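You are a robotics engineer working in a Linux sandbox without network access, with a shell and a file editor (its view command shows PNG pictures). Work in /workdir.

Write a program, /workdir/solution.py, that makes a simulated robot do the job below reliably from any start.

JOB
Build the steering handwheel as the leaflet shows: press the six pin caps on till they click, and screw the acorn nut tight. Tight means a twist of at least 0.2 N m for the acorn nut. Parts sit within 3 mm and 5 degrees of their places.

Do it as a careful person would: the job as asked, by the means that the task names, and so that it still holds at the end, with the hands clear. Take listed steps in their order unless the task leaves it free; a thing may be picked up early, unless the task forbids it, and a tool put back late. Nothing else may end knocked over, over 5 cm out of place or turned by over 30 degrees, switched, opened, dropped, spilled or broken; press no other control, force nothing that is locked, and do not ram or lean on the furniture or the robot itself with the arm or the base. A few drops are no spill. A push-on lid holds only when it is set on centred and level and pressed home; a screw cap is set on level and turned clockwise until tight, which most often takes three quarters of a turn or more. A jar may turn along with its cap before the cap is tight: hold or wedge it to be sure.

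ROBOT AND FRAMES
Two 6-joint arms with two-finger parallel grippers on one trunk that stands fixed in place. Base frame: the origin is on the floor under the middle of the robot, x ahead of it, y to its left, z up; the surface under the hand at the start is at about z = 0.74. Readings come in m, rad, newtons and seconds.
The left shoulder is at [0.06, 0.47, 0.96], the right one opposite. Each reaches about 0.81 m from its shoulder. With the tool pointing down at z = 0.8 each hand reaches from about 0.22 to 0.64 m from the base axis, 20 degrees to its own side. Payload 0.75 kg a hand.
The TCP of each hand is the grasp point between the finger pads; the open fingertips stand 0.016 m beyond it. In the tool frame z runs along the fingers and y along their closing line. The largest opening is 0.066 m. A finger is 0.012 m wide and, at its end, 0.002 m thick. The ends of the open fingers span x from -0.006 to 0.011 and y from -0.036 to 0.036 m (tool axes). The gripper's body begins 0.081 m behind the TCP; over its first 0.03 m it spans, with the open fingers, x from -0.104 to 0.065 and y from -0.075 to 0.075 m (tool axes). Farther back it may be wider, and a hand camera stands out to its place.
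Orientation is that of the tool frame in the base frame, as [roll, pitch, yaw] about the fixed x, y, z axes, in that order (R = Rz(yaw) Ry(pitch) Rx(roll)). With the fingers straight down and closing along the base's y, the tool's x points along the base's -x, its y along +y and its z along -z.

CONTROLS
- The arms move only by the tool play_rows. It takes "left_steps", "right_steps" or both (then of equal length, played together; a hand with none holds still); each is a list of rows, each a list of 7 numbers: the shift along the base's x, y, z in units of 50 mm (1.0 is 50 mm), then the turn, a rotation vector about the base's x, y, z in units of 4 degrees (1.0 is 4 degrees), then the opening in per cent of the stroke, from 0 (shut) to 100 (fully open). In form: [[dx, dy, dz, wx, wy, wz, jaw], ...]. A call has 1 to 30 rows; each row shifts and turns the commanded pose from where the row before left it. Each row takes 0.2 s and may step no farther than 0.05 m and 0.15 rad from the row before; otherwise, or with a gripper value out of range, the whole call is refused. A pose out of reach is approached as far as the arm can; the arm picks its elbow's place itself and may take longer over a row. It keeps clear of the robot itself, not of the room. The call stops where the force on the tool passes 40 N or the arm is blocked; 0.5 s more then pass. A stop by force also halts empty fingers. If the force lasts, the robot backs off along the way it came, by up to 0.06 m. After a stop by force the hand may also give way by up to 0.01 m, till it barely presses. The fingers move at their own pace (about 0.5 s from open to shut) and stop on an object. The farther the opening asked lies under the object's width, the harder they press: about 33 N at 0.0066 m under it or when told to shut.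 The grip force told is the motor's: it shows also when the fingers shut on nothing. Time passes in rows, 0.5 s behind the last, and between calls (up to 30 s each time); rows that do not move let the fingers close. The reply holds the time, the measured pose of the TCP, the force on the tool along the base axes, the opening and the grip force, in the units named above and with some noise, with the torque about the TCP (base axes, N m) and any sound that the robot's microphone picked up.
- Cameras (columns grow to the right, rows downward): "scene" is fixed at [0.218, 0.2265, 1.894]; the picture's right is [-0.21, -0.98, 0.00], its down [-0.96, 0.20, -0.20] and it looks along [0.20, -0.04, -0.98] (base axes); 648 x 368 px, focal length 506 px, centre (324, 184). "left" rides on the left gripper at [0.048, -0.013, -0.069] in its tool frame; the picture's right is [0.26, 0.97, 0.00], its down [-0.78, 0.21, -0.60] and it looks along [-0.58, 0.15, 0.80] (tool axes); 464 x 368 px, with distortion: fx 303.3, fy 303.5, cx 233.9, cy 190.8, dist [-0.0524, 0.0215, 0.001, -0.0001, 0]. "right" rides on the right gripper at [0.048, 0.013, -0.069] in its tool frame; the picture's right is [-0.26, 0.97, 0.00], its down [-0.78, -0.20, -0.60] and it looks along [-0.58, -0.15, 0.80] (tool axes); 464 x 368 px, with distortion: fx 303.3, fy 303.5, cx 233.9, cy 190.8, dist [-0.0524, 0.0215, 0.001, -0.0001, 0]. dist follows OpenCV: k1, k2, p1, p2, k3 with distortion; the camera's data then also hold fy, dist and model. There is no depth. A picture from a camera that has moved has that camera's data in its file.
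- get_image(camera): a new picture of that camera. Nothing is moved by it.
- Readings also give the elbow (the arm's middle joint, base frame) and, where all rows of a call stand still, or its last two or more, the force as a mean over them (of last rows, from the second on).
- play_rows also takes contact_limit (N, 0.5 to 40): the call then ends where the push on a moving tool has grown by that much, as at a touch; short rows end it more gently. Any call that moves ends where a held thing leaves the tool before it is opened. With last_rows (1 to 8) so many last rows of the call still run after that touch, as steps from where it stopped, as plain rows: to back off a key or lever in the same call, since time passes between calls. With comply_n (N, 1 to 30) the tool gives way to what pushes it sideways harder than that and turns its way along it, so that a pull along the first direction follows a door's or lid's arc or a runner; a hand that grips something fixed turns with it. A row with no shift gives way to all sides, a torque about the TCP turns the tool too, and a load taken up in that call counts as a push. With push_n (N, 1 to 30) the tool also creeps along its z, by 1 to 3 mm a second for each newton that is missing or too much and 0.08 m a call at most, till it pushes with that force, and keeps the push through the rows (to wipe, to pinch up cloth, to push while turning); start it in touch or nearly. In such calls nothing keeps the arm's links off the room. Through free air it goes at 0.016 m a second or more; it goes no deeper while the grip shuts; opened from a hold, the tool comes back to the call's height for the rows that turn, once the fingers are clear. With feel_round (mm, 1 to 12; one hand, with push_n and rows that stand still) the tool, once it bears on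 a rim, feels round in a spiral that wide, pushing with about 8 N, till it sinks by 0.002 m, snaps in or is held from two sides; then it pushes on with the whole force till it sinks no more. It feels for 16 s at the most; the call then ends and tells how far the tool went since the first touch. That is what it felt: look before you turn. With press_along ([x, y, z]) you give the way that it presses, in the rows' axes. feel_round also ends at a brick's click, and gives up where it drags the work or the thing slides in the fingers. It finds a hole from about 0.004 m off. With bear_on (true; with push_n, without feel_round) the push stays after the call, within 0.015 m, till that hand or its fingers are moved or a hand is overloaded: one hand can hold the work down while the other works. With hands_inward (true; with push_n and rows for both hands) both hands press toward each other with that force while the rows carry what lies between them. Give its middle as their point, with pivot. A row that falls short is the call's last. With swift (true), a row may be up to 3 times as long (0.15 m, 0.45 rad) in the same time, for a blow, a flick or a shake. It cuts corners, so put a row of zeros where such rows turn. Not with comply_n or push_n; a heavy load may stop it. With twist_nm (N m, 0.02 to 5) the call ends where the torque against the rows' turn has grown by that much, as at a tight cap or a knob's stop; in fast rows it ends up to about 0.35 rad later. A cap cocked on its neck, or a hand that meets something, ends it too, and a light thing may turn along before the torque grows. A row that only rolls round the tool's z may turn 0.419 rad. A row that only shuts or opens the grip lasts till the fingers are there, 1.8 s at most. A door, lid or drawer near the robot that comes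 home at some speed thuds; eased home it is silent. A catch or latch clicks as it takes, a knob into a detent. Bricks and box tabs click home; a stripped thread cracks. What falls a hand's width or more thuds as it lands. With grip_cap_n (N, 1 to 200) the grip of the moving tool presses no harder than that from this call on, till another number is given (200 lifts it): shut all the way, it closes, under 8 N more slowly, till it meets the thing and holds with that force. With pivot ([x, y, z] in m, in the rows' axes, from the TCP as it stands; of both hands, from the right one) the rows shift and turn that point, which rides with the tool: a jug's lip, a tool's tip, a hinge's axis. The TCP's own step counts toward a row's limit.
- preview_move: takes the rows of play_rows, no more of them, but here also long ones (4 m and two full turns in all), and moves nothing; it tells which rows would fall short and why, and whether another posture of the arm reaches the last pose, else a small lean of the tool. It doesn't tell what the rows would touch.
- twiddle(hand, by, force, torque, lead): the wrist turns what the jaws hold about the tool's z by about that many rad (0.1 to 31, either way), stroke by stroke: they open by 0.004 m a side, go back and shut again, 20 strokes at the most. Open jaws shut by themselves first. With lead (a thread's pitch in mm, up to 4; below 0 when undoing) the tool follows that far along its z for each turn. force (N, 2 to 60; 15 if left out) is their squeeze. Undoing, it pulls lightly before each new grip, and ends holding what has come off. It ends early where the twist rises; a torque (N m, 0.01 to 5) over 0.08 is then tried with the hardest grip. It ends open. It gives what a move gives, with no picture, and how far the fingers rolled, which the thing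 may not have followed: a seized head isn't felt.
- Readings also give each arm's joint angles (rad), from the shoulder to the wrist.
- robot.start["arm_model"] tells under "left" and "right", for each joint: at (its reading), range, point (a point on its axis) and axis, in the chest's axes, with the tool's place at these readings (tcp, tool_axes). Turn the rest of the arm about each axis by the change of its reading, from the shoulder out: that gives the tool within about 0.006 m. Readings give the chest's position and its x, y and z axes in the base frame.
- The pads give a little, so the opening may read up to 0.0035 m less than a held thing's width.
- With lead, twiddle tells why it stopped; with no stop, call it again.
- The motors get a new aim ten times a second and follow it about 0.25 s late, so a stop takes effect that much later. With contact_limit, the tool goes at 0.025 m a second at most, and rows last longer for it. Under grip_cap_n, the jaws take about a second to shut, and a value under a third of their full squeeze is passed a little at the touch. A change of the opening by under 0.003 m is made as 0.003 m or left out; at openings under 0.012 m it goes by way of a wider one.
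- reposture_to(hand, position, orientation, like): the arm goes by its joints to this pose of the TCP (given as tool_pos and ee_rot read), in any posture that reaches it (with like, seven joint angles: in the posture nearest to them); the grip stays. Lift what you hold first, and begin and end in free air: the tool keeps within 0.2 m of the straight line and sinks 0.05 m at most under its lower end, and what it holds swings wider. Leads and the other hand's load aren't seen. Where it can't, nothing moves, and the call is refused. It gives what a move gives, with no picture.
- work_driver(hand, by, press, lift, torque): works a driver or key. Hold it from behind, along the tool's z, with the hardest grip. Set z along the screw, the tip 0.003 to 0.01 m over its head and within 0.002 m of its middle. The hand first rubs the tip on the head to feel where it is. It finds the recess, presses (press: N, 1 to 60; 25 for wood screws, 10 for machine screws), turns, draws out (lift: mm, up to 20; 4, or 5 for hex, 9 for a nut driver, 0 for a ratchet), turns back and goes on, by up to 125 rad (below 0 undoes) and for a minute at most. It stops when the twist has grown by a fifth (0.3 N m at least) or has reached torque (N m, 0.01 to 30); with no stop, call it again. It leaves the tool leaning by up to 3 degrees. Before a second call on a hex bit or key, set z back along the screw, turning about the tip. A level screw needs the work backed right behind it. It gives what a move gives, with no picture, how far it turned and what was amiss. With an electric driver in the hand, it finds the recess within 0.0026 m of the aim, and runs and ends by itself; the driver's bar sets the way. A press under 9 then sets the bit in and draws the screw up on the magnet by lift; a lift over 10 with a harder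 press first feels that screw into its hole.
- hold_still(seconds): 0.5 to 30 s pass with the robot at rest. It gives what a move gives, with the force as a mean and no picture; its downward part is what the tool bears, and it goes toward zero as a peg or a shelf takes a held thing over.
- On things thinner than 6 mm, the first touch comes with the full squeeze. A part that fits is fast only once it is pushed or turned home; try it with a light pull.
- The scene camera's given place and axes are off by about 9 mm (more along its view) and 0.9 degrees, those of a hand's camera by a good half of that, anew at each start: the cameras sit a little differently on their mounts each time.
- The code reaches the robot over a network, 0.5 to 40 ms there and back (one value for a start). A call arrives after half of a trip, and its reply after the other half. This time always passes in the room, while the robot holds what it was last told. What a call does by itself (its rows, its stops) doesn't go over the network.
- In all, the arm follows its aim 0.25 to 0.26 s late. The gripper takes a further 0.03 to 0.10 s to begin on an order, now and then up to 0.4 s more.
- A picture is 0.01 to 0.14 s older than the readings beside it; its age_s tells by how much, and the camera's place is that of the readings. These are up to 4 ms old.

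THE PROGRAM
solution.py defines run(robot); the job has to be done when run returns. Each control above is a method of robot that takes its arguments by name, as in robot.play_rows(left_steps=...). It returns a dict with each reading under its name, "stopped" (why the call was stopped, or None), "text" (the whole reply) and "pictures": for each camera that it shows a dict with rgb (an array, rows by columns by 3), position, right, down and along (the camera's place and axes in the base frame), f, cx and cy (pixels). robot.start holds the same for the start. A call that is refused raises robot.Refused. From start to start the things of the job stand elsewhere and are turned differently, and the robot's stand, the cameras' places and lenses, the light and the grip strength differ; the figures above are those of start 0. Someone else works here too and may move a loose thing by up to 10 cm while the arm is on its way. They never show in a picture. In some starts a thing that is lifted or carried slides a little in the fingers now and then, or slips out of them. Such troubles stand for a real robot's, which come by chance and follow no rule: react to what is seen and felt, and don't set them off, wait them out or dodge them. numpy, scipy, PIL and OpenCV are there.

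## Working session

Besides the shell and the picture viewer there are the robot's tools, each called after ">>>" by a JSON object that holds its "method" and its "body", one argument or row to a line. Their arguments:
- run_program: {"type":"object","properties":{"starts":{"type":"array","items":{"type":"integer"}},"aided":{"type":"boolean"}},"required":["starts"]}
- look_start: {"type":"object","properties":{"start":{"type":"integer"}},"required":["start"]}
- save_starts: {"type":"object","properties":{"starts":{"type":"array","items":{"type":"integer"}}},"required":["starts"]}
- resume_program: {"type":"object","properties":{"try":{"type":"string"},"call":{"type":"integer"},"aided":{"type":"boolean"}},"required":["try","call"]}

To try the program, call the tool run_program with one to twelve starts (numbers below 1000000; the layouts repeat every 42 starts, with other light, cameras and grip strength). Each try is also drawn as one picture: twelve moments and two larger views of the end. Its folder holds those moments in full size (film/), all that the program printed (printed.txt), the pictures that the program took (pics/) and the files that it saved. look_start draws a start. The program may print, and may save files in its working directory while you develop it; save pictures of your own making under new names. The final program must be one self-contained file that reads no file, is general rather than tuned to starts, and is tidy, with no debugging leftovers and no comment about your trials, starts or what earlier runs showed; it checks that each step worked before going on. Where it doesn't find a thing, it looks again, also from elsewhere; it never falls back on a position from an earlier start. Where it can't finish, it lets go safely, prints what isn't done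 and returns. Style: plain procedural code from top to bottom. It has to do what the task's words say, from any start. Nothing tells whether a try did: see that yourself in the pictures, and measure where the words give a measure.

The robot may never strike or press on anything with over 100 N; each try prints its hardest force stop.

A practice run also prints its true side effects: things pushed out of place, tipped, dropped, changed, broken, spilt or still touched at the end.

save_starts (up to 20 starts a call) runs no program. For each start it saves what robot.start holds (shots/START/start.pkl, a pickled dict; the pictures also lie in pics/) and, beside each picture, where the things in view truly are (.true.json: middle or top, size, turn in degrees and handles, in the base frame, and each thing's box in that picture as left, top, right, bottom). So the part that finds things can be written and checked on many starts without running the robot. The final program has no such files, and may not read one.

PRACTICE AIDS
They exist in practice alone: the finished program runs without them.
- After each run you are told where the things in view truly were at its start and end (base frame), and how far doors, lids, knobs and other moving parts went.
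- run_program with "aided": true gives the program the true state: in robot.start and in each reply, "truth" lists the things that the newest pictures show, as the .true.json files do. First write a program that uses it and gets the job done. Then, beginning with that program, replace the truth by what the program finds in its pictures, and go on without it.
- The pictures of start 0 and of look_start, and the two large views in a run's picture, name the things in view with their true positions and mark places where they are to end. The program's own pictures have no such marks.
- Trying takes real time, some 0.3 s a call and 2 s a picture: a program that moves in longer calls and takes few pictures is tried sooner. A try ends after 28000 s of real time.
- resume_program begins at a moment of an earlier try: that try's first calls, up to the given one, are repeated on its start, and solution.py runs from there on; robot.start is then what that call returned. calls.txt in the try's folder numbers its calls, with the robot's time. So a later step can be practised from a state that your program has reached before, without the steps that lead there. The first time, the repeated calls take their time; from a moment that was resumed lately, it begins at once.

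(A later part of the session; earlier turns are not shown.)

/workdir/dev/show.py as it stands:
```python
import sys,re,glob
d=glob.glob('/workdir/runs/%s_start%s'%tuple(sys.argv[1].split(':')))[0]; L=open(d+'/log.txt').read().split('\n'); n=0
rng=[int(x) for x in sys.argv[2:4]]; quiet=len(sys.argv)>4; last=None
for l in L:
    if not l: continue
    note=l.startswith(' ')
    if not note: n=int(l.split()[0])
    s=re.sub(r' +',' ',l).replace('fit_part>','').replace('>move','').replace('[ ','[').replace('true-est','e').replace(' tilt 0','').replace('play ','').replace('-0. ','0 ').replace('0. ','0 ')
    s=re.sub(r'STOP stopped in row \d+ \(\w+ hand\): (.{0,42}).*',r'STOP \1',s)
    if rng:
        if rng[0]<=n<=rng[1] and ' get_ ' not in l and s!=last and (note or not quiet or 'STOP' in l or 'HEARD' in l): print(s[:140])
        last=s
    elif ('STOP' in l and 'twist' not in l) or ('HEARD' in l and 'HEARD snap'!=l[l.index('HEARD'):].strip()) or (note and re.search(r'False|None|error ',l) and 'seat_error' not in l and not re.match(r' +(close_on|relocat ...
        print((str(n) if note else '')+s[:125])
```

>>> {"method": "run_program", "body": {
  "starts": [62,73,76,77,78,79,80,81,82,83,84,85],
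  "aided": true
}}

```text
start 62: the program ran to its end; ended at 1432 s after 1123 calls; force stops 0; side effects: none; picture: runs/041_start62/film.png
truly, at the start (base frame, m): wheel frame middle [0.448, -0.131, 0.767], turned -90.0 degrees; wheel spoke middle [0.303, -0.448, 0.749], turned -100.0 degrees; wheel spoke middle [0.392, -0.47, 0.749], turned -91.0 degrees; wheel spoke middle [0.445, -0.469, 0.749], turned -89.0 degrees; wheel spoke middle [0.494, -0.395, 0.749], turned -81.0 degrees; wheel spoke middle [0.547, -0.458, 0.749], turned -91.0 degrees; wheel spoke middle [0.601, -0.553, 0.749], turned -98.0 degrees; face ring middle [0.479, 0.232, 0.758], turned -87.0 degrees; hub plate middle [0.394, -0.315, 0.748], turned -5.0 degrees; pin cap middle [0.332, 0.054, 0.748], turned -135.0 degrees; pin cap middle [0.276, -0.014, 0.748], turned 51.0 degrees; pin cap middle [0.625, -0.048, 0.748], turned 73.0 degrees; pin cap middle [0.313, 0.236, 0.748], turned 59.0 degrees; pin cap middle [0.561, 0.028, 0.748], turned -134.0 degrees; pin cap middle [0.325, 0.164, 0.748], turned 88.0 degrees; acorn nut middle [0.269, -0.079, 0.753], turned -179.0 degrees
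truly, at the end (base frame, m): wheel frame middle [0.354, -0.094, 0.767], turned -164.0 degrees; wheel spoke middle [0.33, -0.193, 0.757], turned -103.0 degrees; wheel spoke middle [0.451, -0.066, 0.757], turned 16.0 degrees; wheel spoke middle [0.28, -0.024, 0.757], turned 136.0 degrees; wheel spoke middle [0.256, -0.123, 0.757], turned -164.0 degrees; wheel spoke middle [0.427, -0.165, 0.757], turned -44.0 degrees; wheel spoke middle [0.378, 0.004, 0.757], turned 76.0 degrees; face ring middle [0.354, -0.094, 0.77], turned 16.0 degrees; hub plate middle [0.353, -0.095, 0.774], turned -114.0 degrees; pin cap middle [0.432, -0.169, 0.782], turned 80.0 degrees; pin cap middle [0.275, -0.02, 0.782], turned -53.0 degrees; pin cap middle [0.25, -0.125, 0.782], turned 110.0 degrees; pin cap middle [0.458, -0.064, 0.782], turned -91.0 degrees; pin cap middle [0.328, -0.2, 0.782], turned -36.0 degrees; pin cap middle [0.379, 0.011, 0.782], turned -27.0 degrees; acorn nut middle [0.354, -0.094, 0.795], turned 69.0 degrees
The handwheel is built.
ssssssrc+c+c+c+c+c+pn+

start 73: the program ran to its end; ended at 1456 s after 1081 calls; force stops 1, the hardest at 45 N; side effects: none; picture: runs/041_start73/film.png
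truly, at the start (base frame, m): wheel frame middle [0.475, -0.08, 0.767], turned -90.0 degrees; wheel spoke middle [0.406, -0.456, 0.749], turned -93.0 degrees; wheel spoke middle [0.3, -0.435, 0.749], turned -81.0 degrees; wheel spoke middle [0.452, -0.442, 0.749], turned -93.0 degrees; wheel spoke middle [0.501, -0.433, 0.749], turned -91.0 degrees; wheel spoke middle [0.576, -0.471, 0.749], turned 116.0 degrees; wheel spoke middle [0.464, -0.256, 0.749], turned -15.0 degrees; face ring middle [0.493, 0.294, 0.758], turned -87.0 degrees; hub plate middle [0.309, -0.252, 0.748], turned -92.0 degrees; pin cap middle [0.313, 0.474, 0.748], turned -156.0 degrees; pin cap middle [0.361, 0.125, 0.748], turned 114.0 degrees; pin cap middle [0.305, 0.337, 0.748], turned -167.0 degrees; pin cap middle [0.283, -0.042, 0.748], turned 115.0 degrees; pin cap middle [0.324, 0.076, 0.748], turned 63.0 degrees; pin cap middle [0.44, 0.101, 0.748], turned -158.0 degrees; acorn nut middle [0.301, -0.12, 0.753], turned -140.0 degrees
truly, at the end (base frame, m): wheel frame middle [0.364, -0.057, 0.767], turned 40.0 degrees; wheel spoke middle [0.347, 0.043, 0.757], turned 100.0 degrees; wheel spoke middle [0.46, -0.092, 0.757], turned -20.0 degrees; wheel spoke middle [0.286, -0.121, 0.757], turned -141.0 degrees; wheel spoke middle [0.381, -0.157, 0.757], turned -80.0 degrees; wheel spoke middle [0.269, -0.022, 0.757], turned 160.0 degrees; wheel spoke middle [0.442, 0.008, 0.757], turned 40.0 degrees; face ring middle [0.364, -0.057, 0.77], turned -20.0 degrees; hub plate middle [0.364, -0.057, 0.774], turned 169.0 degrees; pin cap middle [0.382, -0.164, 0.782], turned -87.0 degrees; pin cap middle [0.448, 0.012, 0.782], turned 3.0 degrees; pin cap middle [0.281, -0.126, 0.782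], turned -70.0 degrees; pin cap middle [0.346, 0.05, 0.782], turned 24.0 degrees; pin cap middle [0.262, -0.019, 0.782], turned -154.0 degrees; acorn nut middle [0.364, -0.057, 0.795], turned -177.0 degrees; ring rest middle [0.492, 0.293, 0.747], turned -87.0 degrees
The handwheel is built.
ssssssrc+c+c+c+c+c+pn+

start 76: the program ran to its end; ended at 1606 s after 1240 calls; force stops 0; side effects: none; picture: runs/041_start76/film.png
truly, at the start (base frame, m): wheel frame middle [0.525, -0.03, 0.767], turned -90.0 degrees; wheel spoke middle [0.394, -0.31, 0.749], turned -91.0 degrees; wheel spoke middle [0.44, -0.361, 0.749], turned -86.0 degrees; wheel spoke middle [0.329, -0.204, 0.749], turned 91.0 degrees; wheel spoke middle [0.517, -0.406, 0.749], turned -82.0 degrees; wheel spoke middle [0.581, -0.263, 0.749], turned -96.0 degrees; wheel spoke middle [0.667, -0.351, 0.749], turned -88.0 degrees; face ring middle [0.54, 0.305, 0.758], turned -90.0 degrees; hub plate middle [0.501, -0.218, 0.748], turned -85.0 degrees; pin cap middle [0.321, 0.31, 0.748], turned 21.0 degrees; pin cap middle [0.366, 0.341, 0.748], turned 3.0 degrees; pin cap middle [0.421, 0.489, 0.748], turned -20.0 degrees; pin cap middle [0.373, 0.423, 0.748], turned 61.0 degrees; pin cap middle [0.376, 0.039, 0.748], turned 95.0 degrees; pin cap middle [0.352, 0.091, 0.748], turned 69.0 degrees; acorn nut middle [0.301, 0.086, 0.753], turned -157.0 degrees
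truly, at the end (base frame, m): wheel frame middle [0.377, -0.049, 0.767], turned 48.0 degrees; wheel spoke middle [0.408, -0.146, 0.757], turned -73.0 degrees; wheel spoke middle [0.279, -0.027, 0.757], turned 167.0 degrees; wheel spoke middle [0.446, 0.026, 0.757], turned 48.0 degrees; wheel spoke middle [0.309, -0.124, 0.757], turned -132.0 degrees; wheel spoke middle [0.347, 0.047, 0.757], turned 108.0 degrees; wheel spoke middle [0.477, -0.071, 0.757], turned -12.0 degrees; face ring middle [0.377, -0.049, 0.77], turned 48.0 degrees; hub plate middle [0.378, -0.049, 0.774], turned -123.0 degrees; pin cap middle [0.41, -0.153, 0.782], turned 101.0 degrees; pin cap middle [0.304, -0.129, 0.782], turned 147.0 degrees; pin cap middle [0.345, 0.054, 0.782], turned 55.0 degrees; pin cap middle [0.271, -0.026, 0.782], turned 87.0 degrees; acorn nut middle [0.377, -0.049, 0.795], turned 161.0 degrees; ring rest middle [0.539, 0.306, 0.747], turned -90.0 degrees
The handwheel is built.
ssS!ssssrc+c+c+c+c+c+pn+

start 77: the program ran to its end; ended at 1736 s after 1246 calls; force stops 0; side effects: none; picture: runs/041_start77/film.png
truly, at the start (base frame, m): wheel frame middle [0.529, -0.023, 0.767], turned -1.0 degrees; wheel spoke middle [0.262, -0.363, 0.749], turned -70.0 degrees; wheel spoke middle [0.337, -0.452, 0.749], turned 85.0 degrees; wheel spoke middle [0.414, -0.337, 0.749], turned -102.0 degrees; wheel spoke middle [0.466, -0.213, 0.749], turned -178.0 degrees; wheel spoke middle [0.497, -0.375, 0.749], turned -81.0 degrees; wheel spoke middle [0.546, -0.377, 0.749], turned -90.0 degrees; face ring middle [0.457, 0.302, 0.758], turned -93.0 degrees; hub plate middle [0.264, -0.198, 0.748], turned -85.0 degrees; pin cap middle [0.433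, 0.13, 0.748], turned 105.0 degrees; pin cap middle [0.261, 0.271, 0.748], turned -81.0 degrees; pin cap middle [0.281, 0.41, 0.748], turned 22.0 degrees; pin cap middle [0.527, 0.13, 0.748], turned -23.0 degrees; pin cap middle [0.224, 0.449, 0.748], turned -72.0 degrees; pin cap middle [0.288, 0.055, 0.748], turned 127.0 degrees; acorn nut middle [0.292, 0.322, 0.753], turned 97.0 degrees
truly, at the end (base frame, m): wheel frame middle [0.343, -0.07, 0.767], turned -16.0 degrees; wheel spoke middle [0.271, -0.141, 0.757], turned -136.0 degrees; wheel spoke middle [0.441, -0.097, 0.757], turned -16.0 degrees; wheel spoke middle [0.318, 0.028, 0.757], turned 104.0 degrees; wheel spoke middle [0.245, -0.042, 0.757], turned 164.0 degrees; wheel spoke middle [0.416, 0.001, 0.757], turned 44.0 degrees; wheel spoke middle [0.368, -0.168, 0.757], turned -76.0 degrees; face ring middle [0.343, -0.07, 0.77], turned -15.0 degrees; hub plate middle [0.343, -0.07, 0.774], turned -165.0 degrees; pin cap middle [0.317, 0.035, 0.782], turned 117.0 degrees; pin cap middle [0.448, -0.099, 0.782], turned 131.0 degrees; pin cap middle [0.239, -0.04, 0.782], turned 40.0 degrees; pin cap middle [0.265, -0.146, 0.782], turned 78.0 degrees; pin cap middle [0.421, 0.006, 0.782], turned 42.0 degrees; ring rest middle [0.456, 0.301, 0.747], turned -92.0 degrees; leaflet middle [0.691, -0.39, 0.873], turned 90.0 degrees
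The handwheel is built.
ssssssrc+c-!+c+c+c+c+pn+

start 78: the program ran to its end; ended at 1618 s after 1278 calls; force stops 0; side effects: none; picture: runs/041_start78/film.png
truly, at the start (base frame, m): wheel frame middle [0.517, -0.071, 0.767], turned -85.0 degrees; wheel spoke middle [0.371, -0.488, 0.749], turned -101.0 degrees; wheel spoke middle [0.447, -0.475, 0.749], turned -94.0 degrees; wheel spoke middle [0.498, -0.407, 0.749], turned -97.0 degrees; wheel spoke middle [0.555, -0.452, 0.749], turned -85.0 degrees; wheel spoke middle [0.603, -0.39, 0.749], turned -85.0 degrees; wheel spoke middle [0.655, -0.396, 0.749], turned -82.0 degrees; face ring middle [0.544, 0.285, 0.758], turned -94.0 degrees; hub plate middle [0.378, -0.281, 0.748], turned -63.0 degrees; pin cap middle [0.369, 0.338, 0.748], turned -71.0 degrees; pin cap middle [0.385, 0.386, 0.748], turned -78.0 degrees; pin cap middle [0.362, 0.264, 0.748], turned -172.0 degrees; pin cap middle [0.417, 0.093, 0.748], turned 14.0 degrees; pin cap middle [0.343, -0.113, 0.748], turned 35.0 degrees; pin cap middle [0.537, 0.103, 0.748], turned 77.0 degrees; acorn nut middle [0.557, -0.269, 0.753], turned 149.0 degrees
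truly, at the end (base frame, m): wheel frame middle [0.426, -0.077, 0.767], turned 110.0 degrees; wheel spoke middle [0.492, 0.001, 0.757], turned 50.0 degrees; wheel spoke middle [0.46, -0.173, 0.757], turned -70.0 degrees; wheel spoke middle [0.327, -0.059, 0.757], turned 170.0 degrees; wheel spoke middle [0.527, -0.096, 0.757], turned -10.0 degrees; wheel spoke middle [0.361, -0.154, 0.757], turned -130.0 degrees; wheel spoke middle [0.392, 0.019, 0.757], turned 110.0 degrees; face ring middle [0.426, -0.077, 0.77], turned 109.0 degrees; hub plate middle [0.427, -0.077, 0.774], turned -90.0 degrees; pin cap middle [0.463, -0.179, 0.782], turned 33.0 degrees; pin cap middle [0.533, -0.096, 0.782], turned 134.0 degrees; pin cap middle [0.32, -0.058, 0.782], turned 125.0 degrees; pin cap middle [0.497, 0.006, 0.782], turned -5.0 degrees; pin cap middle [0.39, 0.025, 0.782], turned 89.0 degrees; ring rest middle [0.543, 0.286, 0.747], turned -94.0 degrees
The handwheel is built.
ssS!ssssrc+c+c+c+c+c+pn+

start 79: the program ran to its end; ended at 1677 s after 1276 calls; force stops 0; side effects: none; picture: runs/041_start79/film.png
truly, at the start (base frame, m): wheel frame middle [0.559, -0.032, 0.767], turned -89.0 degrees; wheel spoke middle [0.36, -0.42, 0.749], turned 84.0 degrees; wheel spoke middle [0.407, -0.311, 0.749], turned -93.0 degrees; wheel spoke middle [0.491, -0.295, 0.749], turned -80.0 degrees; wheel spoke middle [0.544, -0.348, 0.749], turned -89.0 degrees; wheel spoke middle [0.584, -0.316, 0.749], turned -91.0 degrees; wheel spoke middle [0.65, -0.31, 0.749], turned -86.0 degrees; face ring middle [0.562, 0.313, 0.758], turned -88.0 degrees; hub plate middle [0.361, -0.168, 0.748], turned -89.0 degrees; pin cap middle [0.447, 0.153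, 0.748], turned 177.0 degrees; pin cap middle [0.376, 0.442, 0.748], turned -78.0 degrees; pin cap middle [0.325, 0.226, 0.748], turned -113.0 degrees; pin cap middle [0.391, 0.184, 0.748], turned 1.0 degrees; pin cap middle [0.34, 0.12, 0.748], turned 157.0 degrees; pin cap middle [0.402, -0.032, 0.748], turned 174.0 degrees; acorn nut middle [0.544, 0.141, 0.753], turned -25.0 degrees
truly, at the end (base frame, m): wheel frame middle [0.406, -0.056, 0.767], turned 92.0 degrees; wheel spoke middle [0.492, -0.001, 0.757], turned 32.0 degrees; wheel spoke middle [0.316, -0.009, 0.757], turned 152.0 degrees; wheel spoke middle [0.41, -0.158, 0.757], turned -88.0 degrees; wheel spoke middle [0.32, -0.11, 0.757], turned -148.0 degrees; wheel spoke middle [0.496, -0.103, 0.757], turned -28.0 degrees; wheel spoke middle [0.402, 0.046, 0.757], turned 92.0 degrees; face ring middle [0.406, -0.056, 0.77], turned -27.0 degrees; hub plate middle [0.406, -0.056, 0.774], turned -163.0 degrees; pin cap middle [0.402, 0.052, 0.782], turned 156.0 degrees; pin cap middle [0.41, -0.165, 0.782], turned -10.0 degrees; pin cap middle [0.502, -0.107, 0.782], turned 113.0 degrees; pin cap middle [0.31, -0.006, 0.782], turned -62.0 degrees; pin cap middle [0.498, 0.002, 0.782], turned 73.0 degrees; pin cap middle [0.314, -0.114, 0.782], turned 150.0 degrees; acorn nut middle [0.406, -0.056, 0.795], turned -37.0 degrees
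The handwheel is built.
ssssssrc+c+c+c+c+c+pn+

start 80: the program ran to its end; ended at 1537 s after 1138 calls; force stops 0; side effects: none; picture: runs/041_start80/film.png
truly, at the start (base frame, m): wheel frame middle [0.475, -0.08, 0.767], turned -90.0 degrees; wheel spoke middle [0.309, -0.386, 0.749], turned -127.0 degrees; wheel spoke middle [0.406, -0.398, 0.749], turned -95.0 degrees; wheel spoke middle [0.456, -0.427, 0.749], turned -85.0 degrees; wheel spoke middle [0.526, -0.425, 0.749], turned -89.0 degrees; wheel spoke middle [0.486, -0.271, 0.749], turned -7.0 degrees; wheel spoke middle [0.595, -0.432, 0.749], turned -76.0 degrees; face ring middle [0.492, 0.274, 0.758], turned -88.0 degrees; hub plate middle [0.33, -0.253, 0.748], turned -87.0 degrees; pin cap middle [0.368, 0.475, 0.748], turned -129.0 degrees; pin cap middle [0.309, 0.398, 0.748], turned 129.0 degrees; pin cap middle [0.541, 0.096, 0.748], turned -61.0 degrees; pin cap middle [0.287, 0.258, 0.748], turned 0.0 degrees; pin cap middle [0.378, 0.098, 0.748], turned -126.0 degrees; pin cap middle [0.305, -0.026, 0.748], turned -55.0 degrees; acorn nut middle [0.308, -0.162, 0.753], turned 169.0 degrees
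truly, at the end (base frame, m): wheel frame middle [0.37, -0.082, 0.767], turned 76.0 degrees; wheel spoke middle [0.395, 0.017, 0.757], turned 76.0 degrees; wheel spoke middle [0.443, -0.153, 0.757], turned -44.0 degrees; wheel spoke middle [0.272, -0.11, 0.757], turned -164.0 degrees; wheel spoke middle [0.346, -0.18, 0.757], turned -104.0 degrees; wheel spoke middle [0.297, -0.011, 0.757], turned 136.0 degrees; wheel spoke middle [0.468, -0.054, 0.757], turned 16.0 degrees; face ring middle [0.37, -0.081, 0.77], turned -44.0 degrees; hub plate middle [0.369, -0.082, 0.774], turned -141.0 degrees; pin cap middle [0.448, -0.157, 0.782], turned -62.0 degrees; pin cap middle [0.344, -0.187, 0.782], turned -79.0 degrees; pin cap middle [0.396, 0.023, 0.782], turned -69.0 degrees; pin cap middle [0.292, -0.007, 0.782], turned -51.0 degrees; ring rest middle [0.491, 0.272, 0.747], turned -88.0 degrees
The handwheel is built.
ssssssrc+c+c+c+c+c+pn+

start 81: the program ran to its end; ended at 1891 s after 1446 calls; force stops 0; side effects: none; picture: runs/041_start81/film.png
truly, at the start (base frame, m): wheel frame middle [0.575, -0.03, 0.767], turned -90.0 degrees; wheel spoke middle [0.497, -0.376, 0.749], turned -81.0 degrees; wheel spoke middle [0.418, -0.415, 0.749], turned -86.0 degrees; wheel spoke middle [0.547, -0.371, 0.749], turned -90.0 degrees; wheel spoke middle [0.587, -0.396, 0.749], turned -94.0 degrees; wheel spoke middle [0.691, -0.371, 0.749], turned -79.0 degrees; wheel spoke middle [0.609, -0.203, 0.749], turned -175.0 degrees; face ring middle [0.587, 0.309, 0.758], turned -91.0 degrees; hub plate middle [0.444, -0.201, 0.748], turned -90.0 degrees; pin cap middle [0.384, 0.362, 0.748], turned 164.0 degrees; pin cap middle [0.568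, 0.474, 0.748], turned 108.0 degrees; pin cap middle [0.395, 0.285, 0.748], turned -165.0 degrees; pin cap middle [0.422, 0.344, 0.748], turned 37.0 degrees; pin cap middle [0.514, 0.502, 0.748], turned 110.0 degrees; pin cap middle [0.606, 0.138, 0.748], turned -47.0 degrees; acorn nut middle [0.395, 0.061, 0.753], turned 97.0 degrees
truly, at the end (base frame, m): wheel frame middle [0.471, -0.131, 0.767], turned -177.0 degrees; wheel spoke middle [0.425, -0.221, 0.757], turned -117.0 degrees; wheel spoke middle [0.415, -0.045, 0.757], turned 123.0 degrees; wheel spoke middle [0.526, -0.216, 0.757], turned -57.0 degrees; wheel spoke middle [0.517, -0.04, 0.757], turned 63.0 degrees; wheel spoke middle [0.37, -0.136, 0.757], turned -177.0 degrees; wheel spoke middle [0.573, -0.125, 0.757], turned 3.0 degrees; face ring middle [0.471, -0.13, 0.77], turned -177.0 degrees; hub plate middle [0.471, -0.13, 0.774], turned -144.0 degrees; pin cap middle [0.52, -0.034, 0.782], turned 35.0 degrees; pin cap middle [0.411, -0.04, 0.782], turned 49.0 degrees; pin cap middle [0.53, -0.221, 0.782], turned -179.0 degrees; pin cap middle [0.362, -0.137, 0.782], turned 105.0 degrees; pin cap middle [0.422, -0.227, 0.782], turned 26.0 degrees; acorn nut middle [0.471, -0.131, 0.795], turned -4.0 degrees; ring rest middle [0.585, 0.309, 0.747], turned -91.0 degrees
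The handwheel is built.
ssssS!ssrc+c+c+c+c+c+pn+

start 82: the program ran to its end; ended at 1500 s after 1113 calls; force stops 0; side effects: none; picture: runs/041_start82/film.png
truly, at the start (base frame, m): wheel frame middle [0.525, -0.03, 0.767], turned -90.0 degrees; wheel spoke middle [0.344, -0.425, 0.749], turned -108.0 degrees; wheel spoke middle [0.458, -0.302, 0.749], turned -92.0 degrees; wheel spoke middle [0.556, -0.404, 0.749], turned -85.0 degrees; wheel spoke middle [0.579, -0.244, 0.749], turned -178.0 degrees; wheel spoke middle [0.508, -0.377, 0.749], turned -90.0 degrees; wheel spoke middle [0.647, -0.395, 0.749], turned -84.0 degrees; face ring middle [0.533, 0.285, 0.758], turned -92.0 degrees; hub plate middle [0.363, -0.218, 0.748], turned -85.0 degrees; pin cap middle [0.333, 0.475, 0.748], turned 118.0 degrees; pin cap middle [0.346, 0.347, 0.748], turned 109.0 degrees; pin cap middle [0.367, 0.104, 0.748], turned -8.0 degrees; pin cap middle [0.564, 0.52, 0.748], turned 130.0 degrees; pin cap middle [0.351, 0.156, 0.748], turned -73.0 degrees; pin cap middle [0.37, 0.453, 0.748], turned 92.0 degrees; acorn nut middle [0.338, -0.12, 0.753], turned 38.0 degrees
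truly, at the end (base frame, m): wheel frame middle [0.422, -0.082, 0.767], turned -69.0 degrees; wheel spoke middle [0.458, -0.177, 0.757], turned -69.0 degrees; wheel spoke middle [0.322, -0.065, 0.757], turned 171.0 degrees; wheel spoke middle [0.523, -0.099, 0.757], turned -9.0 degrees; wheel spoke middle [0.387, 0.014, 0.757], turned 111.0 degrees; wheel spoke middle [0.487, -0.003, 0.757], turned 51.0 degrees; wheel spoke middle [0.358, -0.16, 0.757], turned -129.0 degrees; face ring middle [0.422, -0.082, 0.77], turned 110.0 degrees; hub plate middle [0.423, -0.081, 0.774], turned -132.0 degrees; pin cap middle [0.491, 0.002, 0.782], turned 15.0 degrees; pin cap middle [0.46, -0.183, 0.782], turned -17.0 degrees; pin cap middle [0.315, -0.064, 0.782], turned 72.0 degrees; pin cap middle [0.384, 0.02, 0.782], turned -124.0 degrees; pin cap middle [0.529, -0.1, 0.782], turned -121.0 degrees; acorn nut middle [0.422, -0.082, 0.795], turned 115.0 degrees; ring rest middle [0.532, 0.284, 0.747], turned -92.0 degrees
The handwheel is built.
ssssssrc+c+C!c+c+c+c+pn+

start 83: the program ran to its end; ended at 1745 s after 1230 calls; force stops 0; side effects: none; picture: runs/041_start83/film.png
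truly, at the start (base frame, m): wheel frame middle [0.524, -0.126, 0.767], turned -89.0 degrees; wheel spoke middle [0.372, -0.504, 0.749], turned -76.0 degrees; wheel spoke middle [0.447, -0.412, 0.749], turned -83.0 degrees; wheel spoke middle [0.505, -0.431, 0.749], turned -90.0 degrees; wheel spoke middle [0.549, -0.479, 0.749], turned -87.0 degrees; wheel spoke middle [0.6, -0.491, 0.749], turned -82.0 degrees; wheel spoke middle [0.664, -0.452, 0.749], turned -92.0 degrees; face ring middle [0.557, 0.225, 0.758], turned -95.0 degrees; hub plate middle [0.364, -0.321, 0.748], turned -85.0 degrees; pin cap middle [0.383, 0.119, 0.748], turned -159.0 degrees; pin cap middle [0.347, 0.023, 0.748], turned -108.0 degrees; pin cap middle [0.559, 0.061, 0.748], turned -54.0 degrees; pin cap middle [0.429, 0.051, 0.748], turned -24.0 degrees; pin cap middle [0.444, 0.43, 0.748], turned -19.0 degrees; pin cap middle [0.359, -0.059, 0.748], turned -178.0 degrees; acorn nut middle [0.355, 0.248, 0.753], turned 140.0 degrees
truly, at the end (base frame, m): wheel frame middle [0.429, -0.094, 0.767], turned -117.0 degrees; wheel spoke middle [0.327, -0.099, 0.757], turned -177.0 degrees; wheel spoke middle [0.484, -0.179, 0.757], turned -57.0 degrees; wheel spoke middle [0.474, -0.003, 0.757], turned 63.0 degrees; wheel spoke middle [0.373, -0.009, 0.757], turned 123.0 degrees; wheel spoke middle [0.53, -0.088, 0.757], turned 3.0 degrees; wheel spoke middle [0.383, -0.184, 0.757], turned -117.0 degrees; face ring middle [0.428, -0.094, 0.77], turned 123.0 degrees; hub plate middle [0.428, -0.094, 0.774], turned -118.0 degrees; pin cap middle [0.477, 0.003, 0.782], turned -171.0 degrees; pin cap middle [0.537, -0.088, 0.782], turned -174.0 degrees; pin cap middle [0.488, -0.185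, 0.782], turned 149.0 degrees; pin cap middle [0.38, -0.191, 0.782], turned 138.0 degrees; pin cap middle [0.369, -0.003, 0.782], turned -71.0 degrees; pin cap middle [0.32, -0.1, 0.782], turned 114.0 degrees; acorn nut middle [0.429, -0.094, 0.795], turned 115.0 degrees
The handwheel is built.
ssssssrc+c+c+c+c+c+pn+

start 84: the program ran to its end; ended at 314 s after 192 calls; force stops 0; side effects: none; picture: runs/041_start84/film.png
truly, at the start (base frame, m): wheel frame middle [0.475, 0.12, 0.767], turned -90.0 degrees; wheel spoke middle [0.338, -0.21, 0.749], turned -93.0 degrees; wheel spoke middle [0.395, -0.245, 0.749], turned -103.0 degrees; wheel spoke middle [0.477, -0.23, 0.749], turned -90.0 degrees; wheel spoke middle [0.29, -0.23, 0.749], turned 94.0 degrees; wheel spoke middle [0.535, -0.055, 0.749], turned 2.0 degrees; wheel spoke middle [0.569, -0.175, 0.749], turned -103.0 degrees; face ring middle [0.474, 0.505, 0.758], turned -67.0 degrees; hub plate middle [0.332, -0.05, 0.748], turned -90.0 degrees; pin cap middle [0.432, 0.275, 0.748], turned 133.0 degrees; pin cap middle [0.308, 0.274, 0.748], turned 156.0 degrees; pin cap middle [0.276, 0.466, 0.748], turned 170.0 degrees; pin cap middle [0.636, 0.194, 0.748], turned -97.0 degrees; pin cap middle [0.477, 0.277, 0.748], turned -50.0 degrees; pin cap middle [0.376, 0.291, 0.748], turned -129.0 degrees; acorn nut middle [0.686, 0.156, 0.753], turned -103.0 degrees
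truly, at the end (base frame, m): wheel frame middle [0.475, 0.12, 0.767], turned -90.0 degrees; wheel spoke middle [0.375, -0.377, 0.749], turned -150.0 degrees; wheel spoke middle [0.395, -0.245, 0.749], turned -103.0 degrees; wheel spoke middle [0.477, -0.23, 0.749], turned -90.0 degrees; wheel spoke middle [0.29, -0.23, 0.749], turned 94.0 degrees; wheel spoke middle [0.503, -0.357, 0.749], turned 60.0 degrees; wheel spoke middle [0.569, -0.175, 0.749], turned -103.0 degrees; face ring middle [0.474, 0.505, 0.758], turned -67.0 degrees; hub plate middle [0.404, -0.088, 0.748], turned -90.0 degrees; pin cap middle [0.432, 0.275, 0.748], turned 133.0 degrees; pin cap middle [0.308, 0.274, 0.748], turned 156.0 degrees; pin cap middle [0.636, 0.194, 0.748], turned -97.0 degrees; pin cap middle [0.477, 0.277, 0.748], turned -50.0 degrees; pin cap middle [0.376, 0.291, 0.748], turned -129.0 degrees; acorn nut middle [0.686, 0.156, 0.753], turned -103.0 degrees; ring rest middle [0.474, 0.505, 0.747], turned -67.0 degrees
The handwheel is not finished: the frame could not be set in a free place
None

start 85: the program ran to its end; ended at 1222 s after 987 calls; force stops 0; side effects: none; picture: runs/041_start85/film.png
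truly, at the start (base frame, m): wheel frame middle [0.475, -0.08, 0.767], turned -90.0 degrees; wheel spoke middle [0.385, -0.423, 0.749], turned -89.0 degrees; wheel spoke middle [0.301, -0.405, 0.749], turned 82.0 degrees; wheel spoke middle [0.42, -0.446, 0.749], turned -90.0 degrees; wheel spoke middle [0.48, -0.377, 0.749], turned -88.0 degrees; wheel spoke middle [0.537, -0.372, 0.749], turned -92.0 degrees; wheel spoke middle [0.593, -0.418, 0.749], turned -81.0 degrees; face ring middle [0.496, 0.237, 0.758], turned -89.0 degrees; hub plate middle [0.322, -0.262, 0.748], turned -91.0 degrees; pin cap middle [0.464, 0.082, 0.748], turned 47.0 degrees; pin cap middle [0.453, 0.439, 0.748], turned -80.0 degrees; pin cap middle [0.327, 0.333, 0.748], turned -135.0 degrees; pin cap middle [0.322, 0.438, 0.748], turned 44.0 degrees; pin cap middle [0.323, 0.214, 0.748], turned 68.0 degrees; pin cap middle [0.307, -0.047, 0.748], turned -30.0 degrees; acorn nut middle [0.315, 0.066, 0.753], turned -111.0 degrees
truly, at the end (base frame, m): wheel frame middle [0.363, -0.064, 0.767], turned 163.0 degrees; wheel spoke middle [0.288, -0.133, 0.757], turned -137.0 degrees; wheel spoke middle [0.265, -0.034, 0.757], turned 163.0 degrees; wheel spoke middle [0.437, 0.005, 0.757], turned 43.0 degrees; wheel spoke middle [0.385, -0.162, 0.757], turned -77.0 degrees; face ring middle [0.363, -0.064, 0.77], turned -17.0 degrees; pin cap middle [0.259, -0.032, 0.782], turned 60.0 degrees; pin cap middle [0.442, 0.01, 0.782], turned -86.0 degrees; acorn nut middle [0.439, -0.315, 0.753], turned -128.0 degrees; ring rest middle [0.496, 0.236, 0.747], turned -89.0 degrees
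The handwheel is not finished: a nut could not be fitted, and the later steps are not done
ssssssrc+c+c+c+c+c+P!pN!N!N!N!N!N!N!N!N!
```

```bash
cd /workdir; python dev/show.py 041:84 | tail -40; python dev/show.py 041:85 | tail -70
```

```text
92 confirm nut False q0.54 e [12 16 0] yaw 5
101 track plate False #393 q0.00 n0 d[0.1 0.5 -0.2 0 0 0 ] e [47 -26 0] yaw -0
165 make_room False
172 make_room False
179 make_room False
186 make_room False
144 track nut False #376 q0.00 n0 d[0 0 0 0 0 0.] e [14 -72 0] yaw 2
171 256s r relocate>put_down>carry>travel p[427 -379 813] F[1 1 -1] w0.0 STOP the held thing left the tool; the commande
847 985s r pick p[336 -554 789] F[1 0 -2] w0.0 STOP the held thing left the tool; the commande
849 fit_part plate False
892 track nut False #605 q0.00 n0 d[0 0 0 0 0 0.] e [24 62 0] yaw -17 tilt 90
894 fit_part nut False
902 confirm nut False q0.42 e [6 -7 0] yaw -1 tilt 90
914 confirm nut False q0.51 e [12 -6 0] yaw -4 tilt 90
916 confirm nut False q0.49 e [-282 258 0] yaw -24 tilt 90
918 confirm nut False q0.49 e [-287 12 0] yaw 17 tilt 90
926 confirm nut False q0.46 e [-294 3 0] yaw -26 tilt 90
934 confirm nut False q0.35 e [-238 251 0] yaw -19 tilt 90
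942 confirm nut False q0.45 e [-191 -325 0] yaw -6 tilt 90
952 confirm nut False perched q0.61 e [119 -325 -34] yaw 29 tilt 90
960 confirm nut False q0.46 e [-192 -341 0] yaw 4 tilt 90
965 confirm nut False perched q0.46 e [-40 -264 -34] yaw 14 tilt 90
979 confirm nut False q0.84 e [-327 -431 0] yaw -0 tilt 90
985 fit_part nut False
985 fit_part nut False
985 fit_part nut False
985 fit_part nut False
985 fit_part nut False
985 fit_part nut False
985 fit_part nut False
985 fit_part nut False
```

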